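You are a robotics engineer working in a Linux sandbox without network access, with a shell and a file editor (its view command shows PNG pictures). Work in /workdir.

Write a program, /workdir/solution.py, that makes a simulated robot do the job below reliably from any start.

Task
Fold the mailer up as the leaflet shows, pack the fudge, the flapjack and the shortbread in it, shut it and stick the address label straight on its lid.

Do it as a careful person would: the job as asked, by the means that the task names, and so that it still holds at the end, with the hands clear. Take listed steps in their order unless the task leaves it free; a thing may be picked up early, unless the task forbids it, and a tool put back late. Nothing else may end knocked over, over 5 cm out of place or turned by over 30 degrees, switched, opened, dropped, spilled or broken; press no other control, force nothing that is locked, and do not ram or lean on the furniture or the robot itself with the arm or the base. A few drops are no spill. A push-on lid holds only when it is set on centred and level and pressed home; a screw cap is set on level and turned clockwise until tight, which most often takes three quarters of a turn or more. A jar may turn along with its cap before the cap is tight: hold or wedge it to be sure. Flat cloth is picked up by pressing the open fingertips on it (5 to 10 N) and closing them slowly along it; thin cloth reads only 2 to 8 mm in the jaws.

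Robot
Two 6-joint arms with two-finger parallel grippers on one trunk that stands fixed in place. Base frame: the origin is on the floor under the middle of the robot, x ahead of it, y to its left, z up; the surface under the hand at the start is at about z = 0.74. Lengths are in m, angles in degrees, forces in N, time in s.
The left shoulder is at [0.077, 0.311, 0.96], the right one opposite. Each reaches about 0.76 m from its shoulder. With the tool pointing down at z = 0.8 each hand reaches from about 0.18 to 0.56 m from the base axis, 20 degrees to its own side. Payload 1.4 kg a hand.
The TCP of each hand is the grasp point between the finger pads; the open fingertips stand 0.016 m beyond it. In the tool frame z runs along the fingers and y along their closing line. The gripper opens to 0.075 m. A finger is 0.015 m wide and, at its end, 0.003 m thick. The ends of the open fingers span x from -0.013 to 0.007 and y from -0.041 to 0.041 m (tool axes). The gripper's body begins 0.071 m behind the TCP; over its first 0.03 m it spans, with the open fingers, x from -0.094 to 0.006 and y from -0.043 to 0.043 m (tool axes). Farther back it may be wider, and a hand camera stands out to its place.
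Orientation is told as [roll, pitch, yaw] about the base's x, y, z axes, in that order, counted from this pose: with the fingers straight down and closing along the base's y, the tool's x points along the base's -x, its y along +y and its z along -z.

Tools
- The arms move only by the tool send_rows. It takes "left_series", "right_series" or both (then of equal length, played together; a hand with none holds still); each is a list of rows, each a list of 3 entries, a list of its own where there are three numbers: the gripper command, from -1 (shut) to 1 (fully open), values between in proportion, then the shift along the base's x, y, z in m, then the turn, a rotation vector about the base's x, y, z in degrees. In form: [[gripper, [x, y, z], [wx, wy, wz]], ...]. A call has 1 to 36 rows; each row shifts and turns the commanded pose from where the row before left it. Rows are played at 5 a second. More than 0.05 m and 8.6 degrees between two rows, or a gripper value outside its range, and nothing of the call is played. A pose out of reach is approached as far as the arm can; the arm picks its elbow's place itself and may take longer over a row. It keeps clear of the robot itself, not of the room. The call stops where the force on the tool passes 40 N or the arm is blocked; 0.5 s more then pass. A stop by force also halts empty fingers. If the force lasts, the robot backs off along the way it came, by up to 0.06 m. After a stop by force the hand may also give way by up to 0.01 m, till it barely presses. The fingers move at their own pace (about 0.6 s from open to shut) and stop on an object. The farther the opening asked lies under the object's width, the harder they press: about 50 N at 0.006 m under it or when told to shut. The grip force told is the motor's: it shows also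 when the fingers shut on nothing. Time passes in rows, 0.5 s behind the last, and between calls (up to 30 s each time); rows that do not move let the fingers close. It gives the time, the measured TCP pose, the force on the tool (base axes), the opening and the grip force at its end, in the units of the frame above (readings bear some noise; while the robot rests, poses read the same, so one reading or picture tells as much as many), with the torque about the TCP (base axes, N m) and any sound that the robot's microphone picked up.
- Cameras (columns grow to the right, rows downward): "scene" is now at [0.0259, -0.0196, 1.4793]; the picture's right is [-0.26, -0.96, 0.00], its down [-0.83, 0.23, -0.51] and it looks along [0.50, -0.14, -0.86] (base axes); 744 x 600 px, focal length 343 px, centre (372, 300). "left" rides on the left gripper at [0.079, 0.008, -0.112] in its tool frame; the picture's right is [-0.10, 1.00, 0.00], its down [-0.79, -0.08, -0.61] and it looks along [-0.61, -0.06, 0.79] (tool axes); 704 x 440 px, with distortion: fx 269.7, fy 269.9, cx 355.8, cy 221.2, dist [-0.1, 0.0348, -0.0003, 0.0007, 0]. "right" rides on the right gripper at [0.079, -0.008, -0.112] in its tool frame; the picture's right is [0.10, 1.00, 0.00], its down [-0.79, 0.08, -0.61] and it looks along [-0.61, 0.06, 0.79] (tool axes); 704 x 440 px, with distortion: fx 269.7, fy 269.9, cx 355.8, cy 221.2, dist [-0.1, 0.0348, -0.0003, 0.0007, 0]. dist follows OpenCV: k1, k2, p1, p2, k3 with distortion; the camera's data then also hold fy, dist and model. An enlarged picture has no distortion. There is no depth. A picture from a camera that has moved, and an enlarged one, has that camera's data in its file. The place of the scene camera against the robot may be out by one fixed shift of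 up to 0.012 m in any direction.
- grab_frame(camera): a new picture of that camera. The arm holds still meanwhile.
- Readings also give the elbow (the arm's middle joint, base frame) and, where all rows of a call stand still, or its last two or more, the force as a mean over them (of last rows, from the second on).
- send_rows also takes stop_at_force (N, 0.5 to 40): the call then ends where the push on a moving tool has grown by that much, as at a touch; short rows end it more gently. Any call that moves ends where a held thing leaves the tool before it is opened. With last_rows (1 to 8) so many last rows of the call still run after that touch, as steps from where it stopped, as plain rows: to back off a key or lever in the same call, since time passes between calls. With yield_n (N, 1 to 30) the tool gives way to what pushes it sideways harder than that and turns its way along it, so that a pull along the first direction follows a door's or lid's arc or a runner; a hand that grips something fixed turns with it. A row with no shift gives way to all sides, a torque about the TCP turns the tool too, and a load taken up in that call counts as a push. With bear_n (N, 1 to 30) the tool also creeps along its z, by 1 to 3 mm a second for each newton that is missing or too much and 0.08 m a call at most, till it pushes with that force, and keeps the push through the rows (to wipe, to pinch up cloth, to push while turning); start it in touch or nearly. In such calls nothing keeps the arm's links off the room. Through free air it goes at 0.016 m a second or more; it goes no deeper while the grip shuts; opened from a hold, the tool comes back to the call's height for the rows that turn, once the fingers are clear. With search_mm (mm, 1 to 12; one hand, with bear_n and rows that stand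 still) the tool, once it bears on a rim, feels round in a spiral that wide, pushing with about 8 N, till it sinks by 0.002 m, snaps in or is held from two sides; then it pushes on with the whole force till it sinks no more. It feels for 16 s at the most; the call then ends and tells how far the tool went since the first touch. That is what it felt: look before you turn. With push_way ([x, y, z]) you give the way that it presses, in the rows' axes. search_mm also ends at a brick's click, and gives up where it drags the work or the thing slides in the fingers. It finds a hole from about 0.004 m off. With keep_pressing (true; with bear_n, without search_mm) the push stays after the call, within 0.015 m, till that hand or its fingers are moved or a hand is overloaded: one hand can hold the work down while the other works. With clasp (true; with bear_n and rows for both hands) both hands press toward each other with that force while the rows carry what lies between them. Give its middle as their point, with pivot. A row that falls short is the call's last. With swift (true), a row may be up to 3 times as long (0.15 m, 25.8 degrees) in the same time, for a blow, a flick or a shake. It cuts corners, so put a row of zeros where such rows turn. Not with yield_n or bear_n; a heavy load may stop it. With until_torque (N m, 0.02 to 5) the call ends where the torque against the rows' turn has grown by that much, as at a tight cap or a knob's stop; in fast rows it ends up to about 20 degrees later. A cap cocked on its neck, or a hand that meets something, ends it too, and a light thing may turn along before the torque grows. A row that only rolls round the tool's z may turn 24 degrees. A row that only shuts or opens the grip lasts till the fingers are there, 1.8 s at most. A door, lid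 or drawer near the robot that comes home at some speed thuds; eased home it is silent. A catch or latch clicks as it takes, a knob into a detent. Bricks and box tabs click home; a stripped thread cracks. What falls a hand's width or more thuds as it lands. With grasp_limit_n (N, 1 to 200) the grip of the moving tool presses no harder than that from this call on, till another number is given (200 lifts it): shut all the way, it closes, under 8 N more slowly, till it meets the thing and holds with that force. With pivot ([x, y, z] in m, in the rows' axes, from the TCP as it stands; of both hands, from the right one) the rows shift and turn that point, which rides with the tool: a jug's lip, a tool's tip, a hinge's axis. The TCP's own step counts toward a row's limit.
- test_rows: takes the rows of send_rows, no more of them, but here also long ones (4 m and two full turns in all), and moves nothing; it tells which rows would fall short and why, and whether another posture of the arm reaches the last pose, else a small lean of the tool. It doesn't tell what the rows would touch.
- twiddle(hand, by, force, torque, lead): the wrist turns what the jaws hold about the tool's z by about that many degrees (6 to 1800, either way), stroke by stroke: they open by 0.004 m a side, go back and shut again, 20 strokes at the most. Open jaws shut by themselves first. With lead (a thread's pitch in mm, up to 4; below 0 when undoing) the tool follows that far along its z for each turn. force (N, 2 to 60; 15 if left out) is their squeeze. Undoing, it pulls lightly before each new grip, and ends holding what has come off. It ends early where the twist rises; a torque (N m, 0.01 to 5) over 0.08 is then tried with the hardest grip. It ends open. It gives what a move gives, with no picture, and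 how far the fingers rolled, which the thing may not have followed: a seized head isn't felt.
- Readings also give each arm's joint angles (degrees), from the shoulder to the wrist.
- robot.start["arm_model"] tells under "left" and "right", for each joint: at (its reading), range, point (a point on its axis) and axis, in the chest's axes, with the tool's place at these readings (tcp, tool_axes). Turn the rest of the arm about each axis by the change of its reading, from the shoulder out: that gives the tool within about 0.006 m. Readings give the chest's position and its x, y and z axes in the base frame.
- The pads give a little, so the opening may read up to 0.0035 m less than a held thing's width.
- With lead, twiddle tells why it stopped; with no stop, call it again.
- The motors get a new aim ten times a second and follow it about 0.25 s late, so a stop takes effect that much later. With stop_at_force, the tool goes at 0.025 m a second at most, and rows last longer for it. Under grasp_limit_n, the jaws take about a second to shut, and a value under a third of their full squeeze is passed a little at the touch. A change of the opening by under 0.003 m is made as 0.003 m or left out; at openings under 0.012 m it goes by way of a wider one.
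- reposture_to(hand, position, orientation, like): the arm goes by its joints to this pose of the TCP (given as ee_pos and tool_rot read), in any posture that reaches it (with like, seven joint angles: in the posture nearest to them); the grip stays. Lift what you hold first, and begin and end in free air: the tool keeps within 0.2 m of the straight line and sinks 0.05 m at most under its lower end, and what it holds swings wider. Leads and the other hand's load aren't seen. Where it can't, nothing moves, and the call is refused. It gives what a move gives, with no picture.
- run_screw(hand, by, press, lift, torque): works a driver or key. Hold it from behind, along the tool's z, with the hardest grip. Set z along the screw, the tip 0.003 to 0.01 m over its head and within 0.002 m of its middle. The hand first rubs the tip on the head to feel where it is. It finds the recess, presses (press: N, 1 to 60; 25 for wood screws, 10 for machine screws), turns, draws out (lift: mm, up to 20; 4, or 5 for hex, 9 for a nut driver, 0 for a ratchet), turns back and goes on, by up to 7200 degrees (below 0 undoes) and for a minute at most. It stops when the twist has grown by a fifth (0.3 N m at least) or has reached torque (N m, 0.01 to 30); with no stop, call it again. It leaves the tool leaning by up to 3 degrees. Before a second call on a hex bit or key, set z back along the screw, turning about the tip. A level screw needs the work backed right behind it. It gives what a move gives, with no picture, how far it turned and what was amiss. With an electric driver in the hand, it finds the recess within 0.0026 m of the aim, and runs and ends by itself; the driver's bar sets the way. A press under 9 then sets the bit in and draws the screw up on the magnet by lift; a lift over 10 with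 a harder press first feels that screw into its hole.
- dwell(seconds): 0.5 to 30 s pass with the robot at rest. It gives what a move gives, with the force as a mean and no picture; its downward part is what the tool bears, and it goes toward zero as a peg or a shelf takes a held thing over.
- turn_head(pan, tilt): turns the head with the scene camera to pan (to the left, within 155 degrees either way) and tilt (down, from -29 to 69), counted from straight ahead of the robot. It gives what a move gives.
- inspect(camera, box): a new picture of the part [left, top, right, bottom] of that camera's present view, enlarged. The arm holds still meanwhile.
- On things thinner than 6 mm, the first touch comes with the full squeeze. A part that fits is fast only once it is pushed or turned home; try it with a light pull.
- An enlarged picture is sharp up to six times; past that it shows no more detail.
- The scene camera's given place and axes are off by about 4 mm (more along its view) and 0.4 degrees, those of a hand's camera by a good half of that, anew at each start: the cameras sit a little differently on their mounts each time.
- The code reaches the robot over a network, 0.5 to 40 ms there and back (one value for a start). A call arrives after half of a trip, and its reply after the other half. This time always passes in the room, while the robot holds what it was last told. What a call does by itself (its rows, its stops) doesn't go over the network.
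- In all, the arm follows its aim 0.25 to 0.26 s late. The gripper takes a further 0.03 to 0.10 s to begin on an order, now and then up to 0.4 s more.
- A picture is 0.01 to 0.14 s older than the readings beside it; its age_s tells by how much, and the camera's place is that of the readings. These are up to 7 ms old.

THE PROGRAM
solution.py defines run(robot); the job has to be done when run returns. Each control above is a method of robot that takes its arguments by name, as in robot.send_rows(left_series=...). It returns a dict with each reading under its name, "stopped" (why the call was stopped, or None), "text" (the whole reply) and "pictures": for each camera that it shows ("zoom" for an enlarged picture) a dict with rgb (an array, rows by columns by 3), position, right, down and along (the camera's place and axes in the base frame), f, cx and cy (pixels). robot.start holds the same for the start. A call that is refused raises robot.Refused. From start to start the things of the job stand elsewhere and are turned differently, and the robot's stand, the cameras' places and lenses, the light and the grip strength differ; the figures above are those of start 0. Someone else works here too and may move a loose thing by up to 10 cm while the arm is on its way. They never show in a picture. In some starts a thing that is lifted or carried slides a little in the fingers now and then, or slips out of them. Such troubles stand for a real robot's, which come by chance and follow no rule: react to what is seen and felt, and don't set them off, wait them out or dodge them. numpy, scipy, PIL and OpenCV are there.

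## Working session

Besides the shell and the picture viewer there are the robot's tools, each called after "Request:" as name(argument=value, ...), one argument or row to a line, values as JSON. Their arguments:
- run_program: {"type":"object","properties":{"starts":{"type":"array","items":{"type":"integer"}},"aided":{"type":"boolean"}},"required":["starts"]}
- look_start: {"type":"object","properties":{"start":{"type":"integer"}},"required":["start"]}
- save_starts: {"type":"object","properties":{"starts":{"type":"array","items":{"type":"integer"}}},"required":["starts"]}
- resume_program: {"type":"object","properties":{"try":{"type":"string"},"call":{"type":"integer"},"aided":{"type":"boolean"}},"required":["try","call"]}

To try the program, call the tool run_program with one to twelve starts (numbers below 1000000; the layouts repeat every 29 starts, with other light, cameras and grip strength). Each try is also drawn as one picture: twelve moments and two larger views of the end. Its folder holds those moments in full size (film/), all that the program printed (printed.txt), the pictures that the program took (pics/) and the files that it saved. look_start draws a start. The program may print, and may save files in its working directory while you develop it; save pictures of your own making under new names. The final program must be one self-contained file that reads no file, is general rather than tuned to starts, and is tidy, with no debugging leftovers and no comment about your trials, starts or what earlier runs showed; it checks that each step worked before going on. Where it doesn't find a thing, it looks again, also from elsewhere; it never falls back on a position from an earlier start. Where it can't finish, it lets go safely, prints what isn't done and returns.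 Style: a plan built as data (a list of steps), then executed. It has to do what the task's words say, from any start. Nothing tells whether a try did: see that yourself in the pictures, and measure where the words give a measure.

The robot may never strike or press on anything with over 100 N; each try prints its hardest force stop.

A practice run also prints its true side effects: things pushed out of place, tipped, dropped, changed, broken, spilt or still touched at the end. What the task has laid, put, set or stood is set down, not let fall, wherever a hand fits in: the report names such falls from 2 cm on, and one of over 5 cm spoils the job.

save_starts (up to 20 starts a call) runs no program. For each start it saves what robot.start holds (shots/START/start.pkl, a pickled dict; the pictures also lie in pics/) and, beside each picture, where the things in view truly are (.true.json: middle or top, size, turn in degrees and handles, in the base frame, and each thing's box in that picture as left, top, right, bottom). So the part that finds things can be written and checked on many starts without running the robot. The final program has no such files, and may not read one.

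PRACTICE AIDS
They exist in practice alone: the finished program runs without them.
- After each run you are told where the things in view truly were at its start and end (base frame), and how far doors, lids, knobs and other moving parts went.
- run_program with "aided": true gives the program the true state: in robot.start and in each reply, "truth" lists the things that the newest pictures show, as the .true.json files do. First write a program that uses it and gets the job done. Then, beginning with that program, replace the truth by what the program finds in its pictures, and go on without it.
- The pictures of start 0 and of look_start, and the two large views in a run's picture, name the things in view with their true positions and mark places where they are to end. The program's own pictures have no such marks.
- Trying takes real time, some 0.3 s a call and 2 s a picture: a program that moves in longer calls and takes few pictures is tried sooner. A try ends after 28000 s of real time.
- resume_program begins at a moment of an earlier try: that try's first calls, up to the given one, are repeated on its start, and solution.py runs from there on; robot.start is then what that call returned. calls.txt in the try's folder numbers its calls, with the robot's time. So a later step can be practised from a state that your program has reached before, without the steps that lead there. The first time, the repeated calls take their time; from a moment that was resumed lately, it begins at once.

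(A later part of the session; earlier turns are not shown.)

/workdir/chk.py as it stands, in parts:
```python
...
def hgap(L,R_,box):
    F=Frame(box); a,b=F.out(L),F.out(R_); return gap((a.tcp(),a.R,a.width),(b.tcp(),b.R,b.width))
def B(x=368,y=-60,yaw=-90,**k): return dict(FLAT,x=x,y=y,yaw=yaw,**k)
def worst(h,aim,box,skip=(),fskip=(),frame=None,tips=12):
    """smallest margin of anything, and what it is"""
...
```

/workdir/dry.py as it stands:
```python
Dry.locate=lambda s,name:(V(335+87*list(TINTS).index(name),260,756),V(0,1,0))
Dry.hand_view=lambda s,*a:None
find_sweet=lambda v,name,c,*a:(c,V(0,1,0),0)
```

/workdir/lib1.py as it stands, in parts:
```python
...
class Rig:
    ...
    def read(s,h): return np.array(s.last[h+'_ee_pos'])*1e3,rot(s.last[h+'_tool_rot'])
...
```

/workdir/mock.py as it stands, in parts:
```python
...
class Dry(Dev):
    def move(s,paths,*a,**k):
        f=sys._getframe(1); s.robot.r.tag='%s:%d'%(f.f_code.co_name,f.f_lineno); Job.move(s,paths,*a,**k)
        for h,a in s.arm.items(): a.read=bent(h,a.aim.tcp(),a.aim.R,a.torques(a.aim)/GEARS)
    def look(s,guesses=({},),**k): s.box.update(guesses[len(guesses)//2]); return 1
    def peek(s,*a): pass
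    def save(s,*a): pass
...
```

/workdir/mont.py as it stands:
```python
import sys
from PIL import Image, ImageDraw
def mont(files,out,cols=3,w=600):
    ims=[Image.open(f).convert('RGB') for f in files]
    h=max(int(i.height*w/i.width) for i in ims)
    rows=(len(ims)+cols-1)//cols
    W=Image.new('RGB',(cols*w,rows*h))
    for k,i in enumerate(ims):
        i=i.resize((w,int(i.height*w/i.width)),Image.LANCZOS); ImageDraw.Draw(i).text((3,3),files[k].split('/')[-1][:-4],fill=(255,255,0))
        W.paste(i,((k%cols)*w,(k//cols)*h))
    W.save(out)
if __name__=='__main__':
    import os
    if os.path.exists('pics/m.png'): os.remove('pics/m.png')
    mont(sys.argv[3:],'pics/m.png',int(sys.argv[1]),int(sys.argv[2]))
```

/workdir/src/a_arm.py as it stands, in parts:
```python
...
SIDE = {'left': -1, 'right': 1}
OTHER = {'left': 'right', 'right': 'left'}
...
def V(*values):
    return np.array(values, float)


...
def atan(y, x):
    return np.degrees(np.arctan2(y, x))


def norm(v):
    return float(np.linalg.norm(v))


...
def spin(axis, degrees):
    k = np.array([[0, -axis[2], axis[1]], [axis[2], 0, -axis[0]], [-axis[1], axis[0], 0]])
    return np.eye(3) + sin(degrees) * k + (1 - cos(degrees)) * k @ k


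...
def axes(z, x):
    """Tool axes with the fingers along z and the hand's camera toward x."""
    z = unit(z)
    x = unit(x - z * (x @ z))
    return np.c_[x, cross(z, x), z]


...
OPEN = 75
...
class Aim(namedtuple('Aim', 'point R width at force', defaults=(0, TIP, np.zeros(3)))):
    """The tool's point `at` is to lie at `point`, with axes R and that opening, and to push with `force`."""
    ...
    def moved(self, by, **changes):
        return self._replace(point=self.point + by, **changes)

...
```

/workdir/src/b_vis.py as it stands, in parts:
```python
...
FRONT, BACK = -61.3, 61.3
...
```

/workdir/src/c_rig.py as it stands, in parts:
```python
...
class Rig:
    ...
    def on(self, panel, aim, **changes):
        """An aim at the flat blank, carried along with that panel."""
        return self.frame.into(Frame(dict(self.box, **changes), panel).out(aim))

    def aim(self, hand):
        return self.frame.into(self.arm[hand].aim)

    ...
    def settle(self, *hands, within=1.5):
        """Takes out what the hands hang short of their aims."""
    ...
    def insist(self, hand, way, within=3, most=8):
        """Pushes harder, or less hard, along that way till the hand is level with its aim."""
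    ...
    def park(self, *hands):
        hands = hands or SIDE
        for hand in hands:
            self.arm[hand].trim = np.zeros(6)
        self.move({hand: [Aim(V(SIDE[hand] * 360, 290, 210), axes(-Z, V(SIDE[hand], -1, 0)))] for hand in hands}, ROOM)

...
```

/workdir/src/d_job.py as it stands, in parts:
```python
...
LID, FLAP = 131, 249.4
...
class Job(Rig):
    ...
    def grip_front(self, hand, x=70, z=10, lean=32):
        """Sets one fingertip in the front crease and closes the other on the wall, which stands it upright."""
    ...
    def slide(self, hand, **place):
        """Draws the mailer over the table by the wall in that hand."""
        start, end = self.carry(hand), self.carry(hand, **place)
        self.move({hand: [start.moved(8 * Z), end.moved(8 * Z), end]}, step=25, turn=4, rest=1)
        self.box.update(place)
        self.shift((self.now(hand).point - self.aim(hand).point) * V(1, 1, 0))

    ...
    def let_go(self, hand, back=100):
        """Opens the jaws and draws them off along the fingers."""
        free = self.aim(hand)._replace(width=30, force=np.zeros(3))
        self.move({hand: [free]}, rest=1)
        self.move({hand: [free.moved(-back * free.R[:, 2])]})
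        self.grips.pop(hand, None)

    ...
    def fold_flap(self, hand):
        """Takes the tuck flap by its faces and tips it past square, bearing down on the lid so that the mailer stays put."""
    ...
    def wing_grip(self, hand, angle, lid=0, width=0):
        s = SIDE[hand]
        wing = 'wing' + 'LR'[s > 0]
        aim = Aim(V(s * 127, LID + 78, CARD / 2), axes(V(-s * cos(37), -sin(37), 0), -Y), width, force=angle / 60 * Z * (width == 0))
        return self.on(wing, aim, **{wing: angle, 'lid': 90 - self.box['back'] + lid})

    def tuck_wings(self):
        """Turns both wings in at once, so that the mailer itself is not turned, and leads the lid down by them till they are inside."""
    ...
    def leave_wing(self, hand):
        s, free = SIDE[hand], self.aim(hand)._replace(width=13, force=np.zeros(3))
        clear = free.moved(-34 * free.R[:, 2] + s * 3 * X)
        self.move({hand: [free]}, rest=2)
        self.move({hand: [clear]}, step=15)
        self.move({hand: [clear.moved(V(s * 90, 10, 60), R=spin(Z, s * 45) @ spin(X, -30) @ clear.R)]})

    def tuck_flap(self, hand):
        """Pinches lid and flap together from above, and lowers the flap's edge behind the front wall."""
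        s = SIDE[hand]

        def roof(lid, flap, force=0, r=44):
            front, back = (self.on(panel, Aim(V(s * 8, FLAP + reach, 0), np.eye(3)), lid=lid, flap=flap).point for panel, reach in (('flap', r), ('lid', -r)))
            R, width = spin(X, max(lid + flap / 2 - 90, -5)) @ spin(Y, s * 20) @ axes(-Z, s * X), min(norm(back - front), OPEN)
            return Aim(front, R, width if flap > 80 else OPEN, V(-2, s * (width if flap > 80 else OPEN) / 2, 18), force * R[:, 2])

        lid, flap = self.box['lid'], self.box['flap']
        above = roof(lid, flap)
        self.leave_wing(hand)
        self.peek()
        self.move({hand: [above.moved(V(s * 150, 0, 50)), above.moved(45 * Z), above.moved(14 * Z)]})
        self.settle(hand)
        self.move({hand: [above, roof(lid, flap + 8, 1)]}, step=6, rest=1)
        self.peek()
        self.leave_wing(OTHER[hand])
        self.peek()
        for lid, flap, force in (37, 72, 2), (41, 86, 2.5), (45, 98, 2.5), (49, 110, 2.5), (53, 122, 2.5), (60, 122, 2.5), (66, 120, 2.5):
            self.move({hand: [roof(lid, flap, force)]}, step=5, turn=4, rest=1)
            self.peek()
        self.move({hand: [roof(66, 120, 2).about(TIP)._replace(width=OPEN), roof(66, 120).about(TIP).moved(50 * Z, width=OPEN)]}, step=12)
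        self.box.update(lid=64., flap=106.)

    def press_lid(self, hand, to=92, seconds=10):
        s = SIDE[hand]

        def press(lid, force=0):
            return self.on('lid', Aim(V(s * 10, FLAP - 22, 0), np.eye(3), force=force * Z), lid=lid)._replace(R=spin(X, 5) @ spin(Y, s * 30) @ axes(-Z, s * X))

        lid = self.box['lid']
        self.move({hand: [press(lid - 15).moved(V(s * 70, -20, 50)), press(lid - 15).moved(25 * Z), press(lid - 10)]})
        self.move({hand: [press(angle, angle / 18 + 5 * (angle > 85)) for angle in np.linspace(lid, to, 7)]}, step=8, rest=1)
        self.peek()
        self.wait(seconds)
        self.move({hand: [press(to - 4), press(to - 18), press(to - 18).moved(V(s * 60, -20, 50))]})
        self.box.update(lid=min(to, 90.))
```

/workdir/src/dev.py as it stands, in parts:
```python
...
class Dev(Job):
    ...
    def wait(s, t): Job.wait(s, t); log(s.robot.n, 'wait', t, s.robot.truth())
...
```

```bash
cd /workdir && ./lg2 200 230 054 | sed -n '/saved far/,$p' | grep -v -E 'settle'; cat st.py chk.py | head -120
```

```text
== saved far at call 269 425s
270 428s fold_flap:1012 r [-0.5 -1. 0.2][0. 0.6 0.2] F[6 -12 -6] w49.9/0 M(447 -11 0|-89 t0) 
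272 431s fold_flap:1014 r [-0.7 1.4 -1.4][-0.7 0.2 0.3] F[0 4 1] w2.1/53 M(453 -12 1|-89 t0) flap=7 lid=7 
273 435s fold_flap:1015 r [0.7 -0.2 4.6][0.9 0.9 -0.3] F[1 0 7] w2.1/53 M(454 -11 4|-89 t3) flap=92 
274 wait 6 M(455 -11 3|-89 t2) flap=92 
275 444s fold_flap:1017 r [-0.2 0.3 -4.4][-0.3 -0.6 -0.4] F[-1 -1 -2] w23.9/0 M(454 -10 0|-90 t0) flap=53 
276 446s fold_flap:1019 r [-1.4 1.1 3. ][0. 0.2 -0.4] F[-3 2 0] w23.9/0 M(454 -10 0|-90 t0) flap=53 
 fit (446.0 -15.0|-89.8) lid=2 flap=52 q0.73 
== saved flap at call 278 449s
279 452s tuck_wings:1034 l [2.4 -0.8 0.5][-0.5 0.1 -0.4] F[0 -5 0] w43.7/0 r [0.8 0.2 2.3][0.7 0.4 -0.2] F[-3 -8 -1] w43.9/0 M(454 -10 0|-90 t0) flap=53 
282 456s tuck_wings:1036 l [0.7 0.9 0.3][-0. -0. -0.1] F[-1 -2 0] w2.1/53 r [-0.8 -0. 1.8][0.3 0.3 0.2] F[1 -2 1] w2.1/53 M(453 -9 1|-90 t0) wingL=8 wingR=7 flap=53 
283 461s tuck_wings:1037 l [-2.4 0.5 1.2][0.6 -0.8 -1.1] F[-4 -3 1] w2.1/53 r [-1.1 2.4 2. ][0.8 0.3 -0.3] F[4 0 0] w2.1/53 M(455 -12 1|-88 t0) wingL=90 wingR=95 flap=49 
284 464s tuck_wings:1038 l [-3.5 3.9 8.8][-3.6 1.1 0.4] F[-3 2 2] w2.1/54 r [-3.3 4.8 8.9][-3.7 -0.6 -1. ] F[4 1 2] w2.3/53 M(460 -8 1|-89 t0) wingL=90 wingR=93 flap=48 lid=31
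== saved wings at call 284 464s
285 465s leave_wing:1044 r [1.6 2.3 1.6][-5. -5.4 -1.1] F[1 1 2] w13.5/0 M(460 -10 1|-88 t0) wingL=88 wingR=86 lid=31 flap=48
286 466s leave_wing:1045 r [-2.2 1.2 -2.4][-7.5 -9.7 0.1] F[-1 2 -1] w13.3/0 M(461 -13 0|-87 t0) wingL=87 wingR=86 lid=31 flap=48
287 469s leave_wing:1046 r [-2. 0.7 -0. ][-0.2 0. 0.1] F[-2 -5 -1] w13.3/0 M(460 -15 1|-87 t0) wingL=86 lid=31 flap=48 wingR=86 
288 zoom M(460 -15 1|-87 t0) wingL=86 lid=31 flap=48 wingR=86 
289 472s tuck_flap:1061 r [-0. -3.5 -0.8][-0.3 0.1 0.3] F[-5 9 2] w74.9/0 M(460 -15 1|-87 t0) flap=48 wingL=86 lid=31 wingR=86 
292 476s tuck_flap:1063 r [-1.5 0.2 5.7][-0.2 -0.1 -0.2] F[-3 7 7] w74.9/0 M(460 -15 0|-87 t0) flap=54 wingL=86 lid=31 wingR=86 
293 zoom M(460 -15 0|-87 t0) flap=54 wingL=86 lid=31 wingR=86 
294 477s leave_wing:1044 l [-1.7 0.1 4.2][-4.2 3.5 -0.5] F[-2 -1 3] w13.0/0 M(460 -16 0|-87 t0) flap=56 wingL=86 lid=31 wingR=86 
295 478s leave_wing:1045 l [-3.1 0.2 -2.7][-5.5 6.9 -0.7] F[0 2 -3] w13.0/0 M(460 -16 0|-87 t0) flap=58 wingL=86 lid=30 wingR=86 
296 480s leave_wing:1046 l [1.5 -1.2 -4.9][-0.1 -0.6 -0.4] F[-1 -5 -2] w13.0/0 M(460 -16 0|-87 t0) flap=59 lid=30 wingR=86 wingL=86 
297 zoom M(460 -16 0|-87 t0) flap=59 lid=30 wingR=86 wingL=86 
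298 482s tuck_flap:1068 r [-1.8 3.9 2.5][0.1 0.1 -0.2] F[-4 10 5] w74.9/0 M(460 -16 0|-87 t0) flap=76 lid=32 wingR=86 wingL=87 
299 zoom M(460 -16 0|-87 t0) flap=76 lid=32 wingR=86 wingL=87 
300 484s tuck_flap:1068 r [-2.3 3. 6.1][0.3 0.2 -0.2] F[-5 9 6] w66.3/1 M(460 -16 0|-87 t0) flap=82 lid=37 wingR=88 wingL=88 
301 zoom M(460 -16 0|-87 t0) flap=82 lid=37 wingR=88 wingL=88 
302 485s tuck_flap:1068 r [-2.2 -1.4 4.1][-0.9 -0.1 -0.1] F[2 0 4] w60.1/1 M(460 -16 0|-87 t0) flap=87 lid=45 wingR=88 wingL=88 
303 zoom M(460 -16 0|-87 t0) flap=87 lid=45 wingR=88 wingL=88 
304 486s tuck_flap:1068 r [-1. -5.4 0.3][-2.3 -0.6 0.1] F[1 1 4] w52.0/2 M(460 -16 0|-87 t0) flap=94 lid=53 wingR=88 wingL=88 
305 zoom M(460 -16 0|-87 t0) flap=94 lid=53 wingR=88 wingL=88 
306 488s tuck_flap:1068 r [-5. 0.1 0.1][-1.3 0. -0.2] F[0 0 2] w44.2/0 M(475 -12 0|-87 t0) flap=92 lid=60 wingR=88 wingL=88 
307 zoom M(475 -12 0|-87 t0) flap=92 lid=60 wingR=88 wingL=88 
308 489s tuck_flap:1068 r [-6. 1. -0.][-1.1 0.3 -0.1] F[-2 1 1] w44.2/1 M(480 -12 0|-88 t0) flap=87 lid=67 wingR=89 wingL=89 
309 zoom M(480 -12 0|-88 t0) flap=87 lid=67 wingR=89 wingL=89 
310 490s tuck_flap:1068 r [-6.8 4. 1.5][-0.4 0.4 0. ] F[1 0 2] w47.3/0 M(486 -11 0|-87 t0) flap=80 lid=70 wingR=89 wingL=89 
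311 zoom M(486 -11 0|-87 t0) flap=80 lid=70 wingR=89 wingL=89 
312 492s tuck_flap:1070 r [-4.1 1.9 -2. ][-0.5 -0.3 -0.1] F[0 0 -2] w74.9/0 M(486 -11 0|-87 t0) flap=57 lid=57 wingR=88 wingL=88 
314 zoom M(486 -11 0|-87 t0) wingR=88 wingL=88 flap=54
 fit (461.9 -17.2|-89.0) lid=93 flap=106 wingR=89 wingL=89 q0.48 flap~7.9
== saved tucked at call 314 495s
309_zoom 311_zoom 319_zoom 329_zoom 340_zoom 345_zoom 349_zoom 351_zoom 353_zoom 355_zoom 358_zoom 360_zoom 362_zoom 364_zoom 367_zoom 
import os; os.chdir('/workdir')
for f in('src/a_arm.py','src/b_vis.py','src/c_rig.py','src/d_job.py','geo.py','chk.py'): exec(open(f).read())
np.set_printoptions(precision=1,suppress=True,linewidth=200)
# static checks: exec after solution parts + geo.py
def hand_points(w):
    P=[];L=[]
    for s in(-1,1):
        for d in(0,5,10,20,30,40,55,72,87):
            xm=np.interp(d,[0,20,40,55,72,87],[-10,-24,-40,-58,-94,-94]); t=min(3+d*.287,25)
            for x in np.linspace(xm,5,max(2,int((5-xm)/9)+1)):
                for y in(0,t): P.append((x,s*(w/2+y),16-d)); L.append('f%+d d%d'%(s,d))
    hw=max(43,w/2+32)
    for z in(-71,-86,-101):
        for x in np.linspace(-94,6,9):
            for y in np.linspace(-1,1,9)*(hw if z>-90 else 43): P.append((x,y,z)); L.append('body')
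    return np.array(P,float),L
OUT={n:np.float32(PANELS[n][3]) for n in NAMES}
def panel_gap(pts,rad,box,skip=()):
    Rs,ts=place_panels(box); res={}
    for n,R,t in zip(NAMES,Rs,ts):
        if n in skip: continue
        q=(pts-t)@R; near=np.flatnonzero(abs(q[:,2])-rad<25)
        if not len(near): continue
        d=np.array([np.hypot(max(0,-cv2.pointPolygonTest(OUT[n],(float(a),float(b)),True)),max(0,abs(c)-1.5)) for a,b,c in q[near]])-rad[near]
        res[n]=(d.min(),near[d.argmin()])
    return res
def check(h,aim,box,frame=None,skip=(),lim=8,tips=12):
    a=(frame or Frame(box)).out(aim); p,R=a.tcp(),a.R
    P,L=hand_points(a.width); keep=P[:,2]<=16-tips; L=[l for l,k in zip(L,keep) if k]; P=p+P[keep]@R.T
    S=spheres(h,p,R,a.width); k=(LK>0)|(SP[:,3]<-100)
    pts=np.r_[P,S[k]]; rad=np.r_[np.zeros(len(P)),SP[k,4]]; L+=['cam' if l==0 and x>30 else 'link%d'%l for l,x in zip(LK[k],SP[k,1])]
    o=['%s:%s %.0f'%(n,L[i],d) for n,(d,i) in panel_gap(pts,rad,box,skip).items() if d<lim]
    z=pts[:,2]-rad-740
    if z.min()<lim: o.append('table:%s %.0f'%(L[z.argmin()],z.min()))
    j,m,_,_=arm_shape(h,p,R); jm=np.minimum(j-JOINT_RANGE[:,0],JOINT_RANGE[:,1]-j)
    if m<15: o.append('REACH %.0f'%m)
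    o+=['J%d %.0f'%(q+1,jm[q]) for q in range(6) if jm[q]<8]
    pl=plate(h,p,R,a.width)
    if pl<10: o.append('PLATE %.0f'%pl)
    return ', '.join(o) or 'ok'
def hgap(L,R_,box):
    F=Frame(box); a,b=F.out(L),F.out(R_); return gap((a.tcp(),a.R,a.width),(b.tcp(),b.R,b.width))
def B(x=368,y=-60,yaw=-90,**k): return dict(FLAT,x=x,y=y,yaw=yaw,**k)
def worst(h,aim,box,skip=(),fskip=(),frame=None,tips=12):
    """smallest margin of anything, and what it is"""
    a=(frame or Frame(box)).out(aim); p,R=a.tcp(),a.R
    P,L=hand_points(a.width); keep=P[:,2]<=16-tips; L=[l for l,k in zip(L,keep) if k]; P=p+P[keep]@R.T
    S=spheres(h,p,R,a.width); k=(LK>0)|(SP[:,3]<-100)
    pts=np.r_[P,S[k]]; rad=np.r_[np.zeros(len(P)),SP[k,4]]; L+=['cam' if l==0 and x>30 else 'link%d'%l for l,x in zip(LK[k],SP[k,1])]
    L=np.array(L); fin=np.array([l[0]=='f' and 'd87' not in l for l in L])
    o=[(d,n+':'+L[~fin][i]) for n,(d,i) in panel_gap(pts[~fin],rad[~fin],box,skip).items()]
    o+=[(d,n+':'+L[fin][i]) for n,(d,i) in panel_gap(pts[fin],rad[fin],box,tuple(skip)+tuple(fskip)).items()]
    z=pts[:,2]-rad-740; o.append((z.min(),'table:'+L[z.argmin()]))
    j,m,_,_=arm_shape(h,p,R); jm=np.minimum(j-JOINT_RANGE[:,0],JOINT_RANGE[:,1]-j)
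    o+=[(m/2,'reach'),(jm.min()*1.5,'J%d'%(jm.argmin()+1)),(plate(h,p,R,a.width),'plate')]
    return min(o)
```

```bash
cd /workdir && d=$(ls -d runs/054*) && ls $d $d/pics | head -60 && python3 mont.py 3 400 $d/pics/340_zoom.png $d/pics/345_zoom.png $d/pics/349_zoom.png $d/pics/353_zoom.png $d/pics/355_zoom.png $d/pics/367_zoom.png
```

```text
runs/054_start11:
calls.txt
film
film.png
log.txt
pics
printed.txt
solution.py
state_far.pkl
state_flap.pkl
state_tucked.pkl
state_wings.pkl

runs/054_start11/pics:
309_zoom.json
309_zoom.png
311_zoom.json
311_zoom.png
319_zoom.json
319_zoom.png
329_zoom.json
329_zoom.png
340_zoom.json
340_zoom.png
345_zoom.json
345_zoom.png
349_zoom.json
349_zoom.png
351_zoom.json
351_zoom.png
353_zoom.json
353_zoom.png
355_zoom.json
355_zoom.png
358_zoom.json
358_zoom.png
360_zoom.json
360_zoom.png
362_zoom.json
362_zoom.png
364_zoom.json
364_zoom.png
367_zoom.json
367_zoom.png
```

View /workdir/pics/m.png

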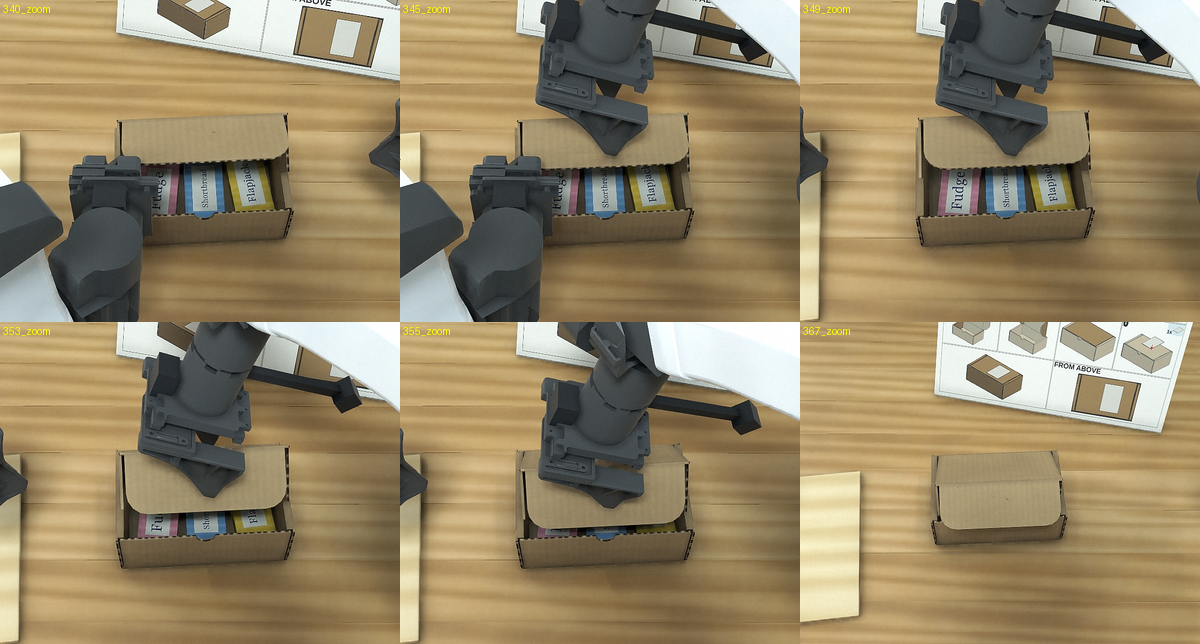

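```bash
cd /workdir && python3 - <<'EOF'
s=open('src/d_job.py').read()
a=s.index("    def tuck_flap(self, hand):"); b=s.index("    def press_lid(")
new='''    def tuck_flap(self, hand):
        """Pinches flap and lid together while the other hand still holds its wing, then lowers the flap's edge behind the front wall."""
        s = SIDE[hand]

        def spot(panel, reach, lid, flap=0):
            return self.on(panel, Aim(V(s * 8, FLAP + reach, 0), np.eye(3)), lid=lid, flap=flap).point

        def span(front, back, force=0):
            R, width = spin(X, atan(*(back - front)[:0:-1])) @ spin(Y, s * 20) @ axes(-Z, s * X), min(norm(back - front), OPEN)
            return Aim(front, R, width, V(-2, s * width / 2, 18), force * R[:, 2])

        def roof(lid, flap, force=0):
            front = spot('flap', 46, lid, flap)
            return span(front, spot('lid', -46, lid) if flap > 95 else front + V(0, OPEN, -4), force)

        self.leave_wing(hand)
        self.look(lid=4, flap=8)
        lid, flap = self.box['lid'], self.box['flap']
        above = roof(lid, flap)
        self.move({hand: [above.moved(V(s * 150, 0, 50)), above.moved(45 * Z), above.moved(14 * Z)]})
        self.settle(hand)
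        self.move({hand: [above, roof(lid, 70, 1.5), roof(lid, 90, 3)]}, step=6, rest=1)
        self.peek()
        for flap, force in (102, 3), (114, 2), (125, 1.5):
            self.move({hand: [roof(lid, flap, force)]}, step=6, rest=1)
            self.peek()
        self.leave_wing(OTHER[hand])
        self.peek()
        self.move({hand: [roof(angle, 125, 2) for angle in (42, 52, 61)]}, step=8, turn=5, rest=1)
        self.peek()
        self.insist(hand, -Z, 2, 3)
        self.move({hand: [span(V(s * 8, y, z), spot('lid', -46, angle), force) for y, z, angle, force in ((-50, 83, 66, 2.5), (-62, 84, 70, 3), (-78, 86, 75, 3.5))]}, step=6, turn=5, rest=1)
        self.peek()
        self.move({hand: [span(spot('lid', -46, angle) - V(0, OPEN, 6), spot('lid', -46, angle), force) for angle, force in ((83, 5), (92, 8))]}, step=8, rest=1)
        self.wait(10)
        self.move({hand: [self.aim(hand)._replace(force=np.zeros(3)), self.aim(hand).moved(60 * Z, force=np.zeros(3))]}, step=15)
        self.box.update(lid=88., flap=88.)

'''
open('src/d_job.py','w').write(s[:a]+new+s[b:])
EOF
cat > e.py <<'EOF'
GRIP=12
def main(g):
    g.park()
    g.look(back=2,lid=8,flap=5)
    g.grip_front('right',50,40,40); g.slide('right',x=450,y=-20,yaw=-90); g.let_go('right'); g.park('right')
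    g.look(lid=8,flap=5)
    g.fold_flap('right'); g.park('right')
    g.look(lid=8,flap=12)
    g.save('flap')
    g.tuck_wings()
    g.save('wings')
    g.tuck_flap('right'); g.park()
    g.look(lid=8,flap=8)
    g.wait(20)
    g.save('shut')
EOF
./mk 048 pack2 && python3 mock.py
```

```text
resume 048_start11 259
y0 None 78s
   fold_flap:1015 {'r j4': 1}
   tuck_wings:1038 {'r j4': 3, 'l j4': 2}
   leave_wing:1044 {'l j4': 3}
   leave_wing:1045 {'r j4': -1, 'l j4': 0}
   leave_wing:1046 {'r j4': 2, 'l j4': 1}
```

Request:
resume_program(
  try="048_start11",
  call=259,
  aided=true,
)

```text
start 11: the program ran to its end; ended at 529 s after 57 calls; force stops 0; side effects: none; picture: runs/055_start11/film.png
truly, at the start (base frame, m): mailer middle [0.342, -0.106, 0.741], turned -85.0 degrees; fudge middle [0.335, 0.254, 0.756], turned -86.0 degrees; mailer inside top [0.346, -0.106, 0.743], turned -85.0 degrees; flapjack middle [0.422, 0.264, 0.756], turned -83.0 degrees; shortbread middle [0.508, 0.275, 0.756], turned -80.0 degrees; address label middle [0.362, -0.491, 0.815], turned -59.0 degrees; orange t-shirt middle [0.321, 0.461, 0.751], its own corners (two of the hem, then the upper outer ends) [[0.44, 0.485, 0.753], [0.438, 0.42, 0.749], [0.352, 0.391, 0.749], [0.353, 0.534, 0.751]], the middle of its top edge [0.446, 0.464, 0.748], 27% lying open; mailer front wall middle [0.246, -0.114, 0.741], turned to 0.0 degrees (shut 90.0, open 0.0); mailer right front ear middle [0.257, -0.236, 0.741], turned to -0.0 degrees (shut 90.0, open 0.0); mailer right outer wall middle [0.352, -0.239, 0.741], turned to 0.0 degrees (shut 90.0, open 0.0); mailer right wall top middle [0.355, -0.277, 0.741], turned to 0.0 degrees (shut 90.0, open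 0.0); mailer back wall middle [0.438, -0.099, 0.741], turned to -0.0 degrees (shut 90.0, open 0.0); mailer right back ear middle [0.446, -0.221, 0.741], turned to 0.0 degrees (shut 90.0, open 0.0); mailer right inner wall middle [0.358, -0.314, 0.741], turned to 0.0 degrees (shut 90.0, open 0.0); mailer left front ear middle [0.237, 0.008, 0.741], turned to -0.0 degrees (shut 90.0, open 0.0); mailer left outer wall middle [0.331, 0.026, 0.741], turned to 0.0 degrees (shut 90.0, open 0.0)
truly, at the end (base frame, m): mailer middle [0.487, -0.01, 0.741], turned -84.0 degrees; flapjack middle [0.503, -0.069, 0.751], turned 10.0 degrees; shortbread middle [0.493, -0.016, 0.751], turned 6.0 degrees; address label middle [0.362, -0.491, 0.815], turned -59.0 degrees; orange t-shirt middle [0.321, 0.461, 0.751], its own corners (two of the hem, then the upper outer ends) [[0.44, 0.485, 0.753], [0.438, 0.42, 0.749], [0.352, 0.391, 0.749], [0.353, 0.534, 0.751]], the middle of its top edge [0.446, 0.464, 0.748], 27% lying open; label feeder middle [0.394, -0.471, 0.777], turned -59.0 degrees; home bakes board middle [0.422, 0.264, 0.744], turned -83.0 degrees; mailer right wall top middle [0.497, -0.105, 0.81], turned to 92.2 degrees (shut 90.0, open 0.0); mailer right lid wing middle [0.491, -0.098, 0.805], turned to 88.7 degrees (shut 90.0, open 0.0); mailer left wall top middle [0.476, 0.085, 0.811], turned to 89.9 degrees (shut 90.0, open 0.0); mailer left lid wing middle [0.472, 0.076, 0.805], turned to 88.7 degrees (shut 90.0, open 0.0); mailer right outer wall middle [0.497, -0.108, 0.776], turned to 89.6 degrees (shut 90.0, open 0.0); mailer right inner wall middle [0.497, -0.101, 0.776], turned to 87.2 degrees (shut 90.0, open 0.0); mailer left outer wall middle [0.476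, 0.088, 0.776], turned to 89.6 degrees (shut 90.0, open 0.0); mailer tuck flap middle [0.407, -0.019, 0.833], turned to 49.2 degrees (shut 90.0, open 0.0); mailer left inner wall middle [0.477, 0.081, 0.777], turned to 89.5 degrees (shut 90.0, open 0.0)
truly, parts that move: mailer front wall turns from 90 (shut) to 0 (open) degrees: 0 at the start, 0 to 91.1 on the way, 90.9 at the end; mailer right front ear turns from 90 (shut) to 0 (open) degrees: -0 at the start, -0 to -0 on the way, -0 at the end; mailer right outer wall turns from 90 (shut) to 0 (open) degrees: 0 at the start, 0 to 89.6 on the way, 89.6 at the end; mailer right wall top turns from 90 (shut) to 0 (open) degrees: 0 at the start, 0 to 92.7 on the way, 92.2 at the end; mailer back wall turns from 90 (shut) to 0 (open) degrees: -0 at the start, -0 to 91.1 on the way, 91.1 at the end; mailer right back ear turns from 90 (shut) to 0 (open) degrees: 0 at the start, 0 to 0 on the way, 0 at the end; mailer right inner wall turns from 90 (shut) to 0 (open) degrees: 0 at the start, 0 to 87.2 on the way, 87.2 at the end; mailer left front ear turns from 90 (shut) to 0 (open) degrees: -0 at the start, -0 to 89.6 on the way, 89.6 at the end
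```

```bash
cd /workdir && ./lg2 200 200 | sed -n '/saved flap/,$p' | grep -v -E 'settle|zoom M'
```

```text
== saved flap at call 279 449s
280 452s tuck_wings:1034 l [4.1 0.3 -0.2][-0.4 0. -0.7] F[0 -2 0] w44.2/0 r [-1. 1.3 3.7][0.5 0.4 -0.1] F[4 5 4] w44.2/0 M(453 -9 0|-90 t0) flap=54 
284 458s tuck_wings:1036 l [-1.9 0.5 5.8][0.6 -0.2 0.1] F[0 -2 0] w2.1/53 r [0.4 -0.6 -0.2][0.3 0.3 0.1] F[0 -1 1] w2.1/52 M(452 -8 1|-90 t0) wingR=7 wingL=9 flap=54 
285 462s tuck_wings:1037 l [-2.8 0.7 7.1][0.9 -1.3 -0.4] F[-3 -2 2] w2.1/53 r [-1.2 0.6 1. ][0.7 0. 0.3] F[4 -2 1] w2.1/53 M(455 -9 1|-90 t0) wingR=93 wingL=93 flap=52 
286 466s tuck_wings:1038 l [-1.2 5.2 12.8][-3.4 0.7 0.1] F[-4 0 2] w2.3/53 r [-0.1 2.1 7.4][-4.1 -1.8 -0.8] F[3 1 0] w2.1/53 M(461 -9 1|-92 t1) wingR=89 wingL=93 flap=51 lid=30
== saved wings at call 286 466s
287 467s leave_wing:1044 r [2.5 0.1 1.7][-4.8 -5.4 -0.7] F[1 0 2] w13.3/0 M(462 -11 1|-90 t0) wingL=91 wingR=86 flap=51 lid=31
288 468s leave_wing:1045 r [1.5 -0.8 -3.8][-7.6 -10.1 0.1] F[-3 4 -8] w13.3/0 M(463 -15 0|-89 t0) wingL=88 wingR=86 flap=51 
289 470s leave_wing:1046 r [-0.2 -3.1 -2.7][0.1 -0.1 -0.1] F[-1 -5 -2] w13.3/0 M(463 -16 0|-88 t0) wingL=88 flap=51 lid=31 wingR=86 
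 fit (454.8 -21.8|-89.0) lid=33 flap=46 wingR=89 wingL=89 q0.78 
291 474s tuck_flap:1067 r [2.1 -2. 0.2][-0.2 0. 0.1] F[7 -15 -6] w74.9/0 M(463 -16 1|-88 t0) flap=51 wingL=88 lid=31 wingR=86 
295 480s tuck_flap:1069 r [-0.5 -6.6 22.8][0.2 0.3 -0.3] F[3 -2 9] w74.9/0 M(463 -16 0|-88 t0) flap=61 wingL=88 lid=31 wingR=86 
297 481s tuck_flap:1072 r [0.2 -9.3 28.2][0. 0.6 -0.8] F[6 -7 9] w60.3/1 M(464 -16 0|-87 t0) flap=64 wingL=86 lid=31 wingR=86 
299 482s tuck_flap:1072 r [0.9 -15. 33.7][-1.8 1.5 -0.9] F[1 0 14] w53.3/1 M(465 -17 0|-87 t0) flap=64 wingL=86 lid=31 wingR=86 
301 483s tuck_flap:1072 r [0.4 -16.5 36.9][-1.9 1.5 -0.8] F[1 0 16] w45.8/2 M(465 -16 0|-87 t0) flap=66 wingL=86 lid=31 wingR=86 
303 484s leave_wing:1044 l [-2.1 2.1 7.7][-4.1 3.6 0.1] F[-1 -1 -1] w13.0/0 M(473 -14 0|-84 t0) flap=80 wingL=87 lid=32 wingR=87 
304 485s leave_wing:1045 l [-1.7 1.7 1.4][-5. 6.6 -0.6] F[1 3 -8] w13.0/0 M(473 -14 0|-84 t0) flap=86 lid=33 wingL=87 wingR=87 
305 487s leave_wing:1046 l [0.1 -0.6 1.1][0.6 -0.6 0.1] F[1 -2 -2] w13.0/0 M(473 -14 0|-84 t0) flap=87 lid=33 wingR=87 wingL=87 
307 490s tuck_flap:1076 r [-2.2 0.1 0.8][-0.1 0.5 -0.2] F[1 0 1] w46.3/1 M(486 -10 0|-84 t0) flap=92 lid=66 wingR=89 wingL=89 
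309 492s tuck_flap:1079 r [-4.9 11.2 4.8][3.1 0.6 -0.3] F[2 -2 2] w72.3/1 M(487 -10 0|-84 t0) flap=55 lid=70 wingR=89 wingL=89 
311 493s tuck_flap:1081 r [-5.1 10. 1.2][2.4 0.3 -0.3] F[1 0 6] w74.9/0 M(487 -10 0|-84 t0) flap=50 lid=86 wingR=89 wingL=89 
312 wait 10 M(487 -10 0|-84 t0) flap=49 lid=87 wingR=89 wingL=89 
313 506s tuck_flap:1083 r [0.9 1.4 -4.9][0.4 -0.8 -0.5] F[2 -1 -2] w74.9/0 M(487 -10 0|-84 t0) flap=49 lid=70 wingR=89 wingL=89 
 fit (476.9 -15.9|-84.5) lid=89 flap=78 wingR=89 wingL=89 q0.52 
316 wait 20 M(487 -10 0|-84 t0) wingR=89 wingL=89 flap=49
== saved shut at call 316 529s
309_zoom 311_zoom 319_zoom 330_zoom 342_zoom 348_zoom 350_zoom 352_zoom 354_zoom 359_zoom 361_zoom 363_zoom 368_zoom 
```

```bash
cd /workdir && cat > t9.py <<'EOF'
exec(open('st.py').read())
W={n+s:90 for n in('fear','bear','outer','top','inner') for s in 'LR'}
class G(Job):
    def __init__(s,box): s.box=box
g=G(B(x=455,y=-20,front=90,back=90,**W))
for fl in (50,55,60,65,75):
    b=dict(g.box,lid=31,flap=fl,wingL=89,wingR=89)
    print(fl,worst('left',g.wing_grip('left',89,31),b,skip=('wingL',),tips=30))
def roof(s,lid,flap,x=8):
    sp=lambda p,r,l,f=0:g.on(p,Aim(V(s*x,FLAP+r,0),np.eye(3)),lid=l,flap=f).point
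    front=sp('flap',46,lid,flap); back=sp('lid',-46,lid) if flap>95 else front+V(0,OPEN,-4)
    R,width=spin(X,atan(*(back-front)[:0:-1]))@spin(Y,s*20)@axes(-Z,s*X),min(norm(back-front),OPEN)
    return Aim(front,R,width,V(-2,s*width/2,18))
for x0,y0 in((460,-20),(460,-80),(470,0),(440,-20)):
  g.box.update(x=x0,y=y0); res=[]
  for X_ in(0,-15,-30):
    for lean in(30,40,50,60):
      for pitch in(-10,0,10):
        for cam in(1,-1):
          a=Aim(V(X_,BACK+1.5+4,50),spin(X,pitch)@spin(Y,-lean)@axes(-Z,-cam*X))
          b=dict(g.box,lid=32,flap=90,wingL=89,wingR=89)
          w=worst('left',a,b,fskip=('back',))
          hg=min(hgap(a,roof(1,l,f),dict(b,lid=l,flap=f)) for l,f in((32,55),(34,90),(36,125),(62,125)))
          res.append((min(w[0],hg-10),X_,lean,pitch,cam,w,round(hg)))
  print(x0,y0)
  for X_ in(0,-15,-30):
    for r in sorted([r for r in res if r[1]==X_],reverse=True)[:2]: print('   ',r[1:5],round(r[5][0],1),r[5][1],r[6])
EOF
python3 t9.py
```

```text
50 (np.float64(3.1770771598649605), 'flap:f-1 d55')
55 (np.float64(2.125364796898959), 'flap:f-1 d55')
60 (np.float64(2.873023085699076), 'flap:f-1 d55')
65 (np.float64(3.518929956592942), 'flap:f-1 d55')
75 (np.float64(0.0), 'flap:f-1 d40')
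460 -20
    (0, 60, 10, 1) 0.0 lid:f-1 d40 22
    (0, 60, 0, 1) 0.0 lid:f-1 d20 24
    (-15, 60, 10, 1) 0.0 lid:f-1 d40 36
    (-15, 60, 10, -1) 0.0 bearL:f+1 d72 45
    (-30, 60, 10, 1) 0.0 lid:f-1 d40 50
    (-30, 60, 10, -1) 0.0 innerL:f+1 d55 56
460 -80
    (0, 60, 10, 1) 0.0 lid:f-1 d40 22
    (0, 60, 0, 1) 0.0 lid:f-1 d20 24
    (-15, 60, 10, 1) 0.0 lid:f-1 d40 36
    (-15, 60, 0, 1) 0.0 lid:f-1 d20 38
    (-30, 60, 10, 1) 0.0 lid:f-1 d40 50
    (-30, 60, 0, 1) 0.0 lid:body 52
470 0
    (0, 60, 10, 1) 0.0 lid:f-1 d40 22
    (0, 60, 10, -1) 0.0 bearL:f+1 d72 36
    (-15, 60, 10, 1) 0.0 lid:f-1 d40 36
    (-15, 60, 10, -1) 0.0 bearL:f+1 d72 45
    (-30, 60, 10, 1) 0.0 lid:f-1 d40 50
    (-30, 60, 10, -1) 0.0 innerL:f+1 d55 56
440 -20
    (0, 60, 10, 1) 0.0 lid:f-1 d40 22
    (0, 60, 0, 1) 0.0 lid:f-1 d20 24
    (-15, 60, 10, 1) 0.0 lid:f-1 d40 36
    (-15, 60, 0, 1) 0.0 lid:f-1 d20 38
    (-30, 60, 10, 1) 0.0 lid:f-1 d40 50
    (-30, 60, 10, -1) 0.0 innerL:f+1 d55 56
```

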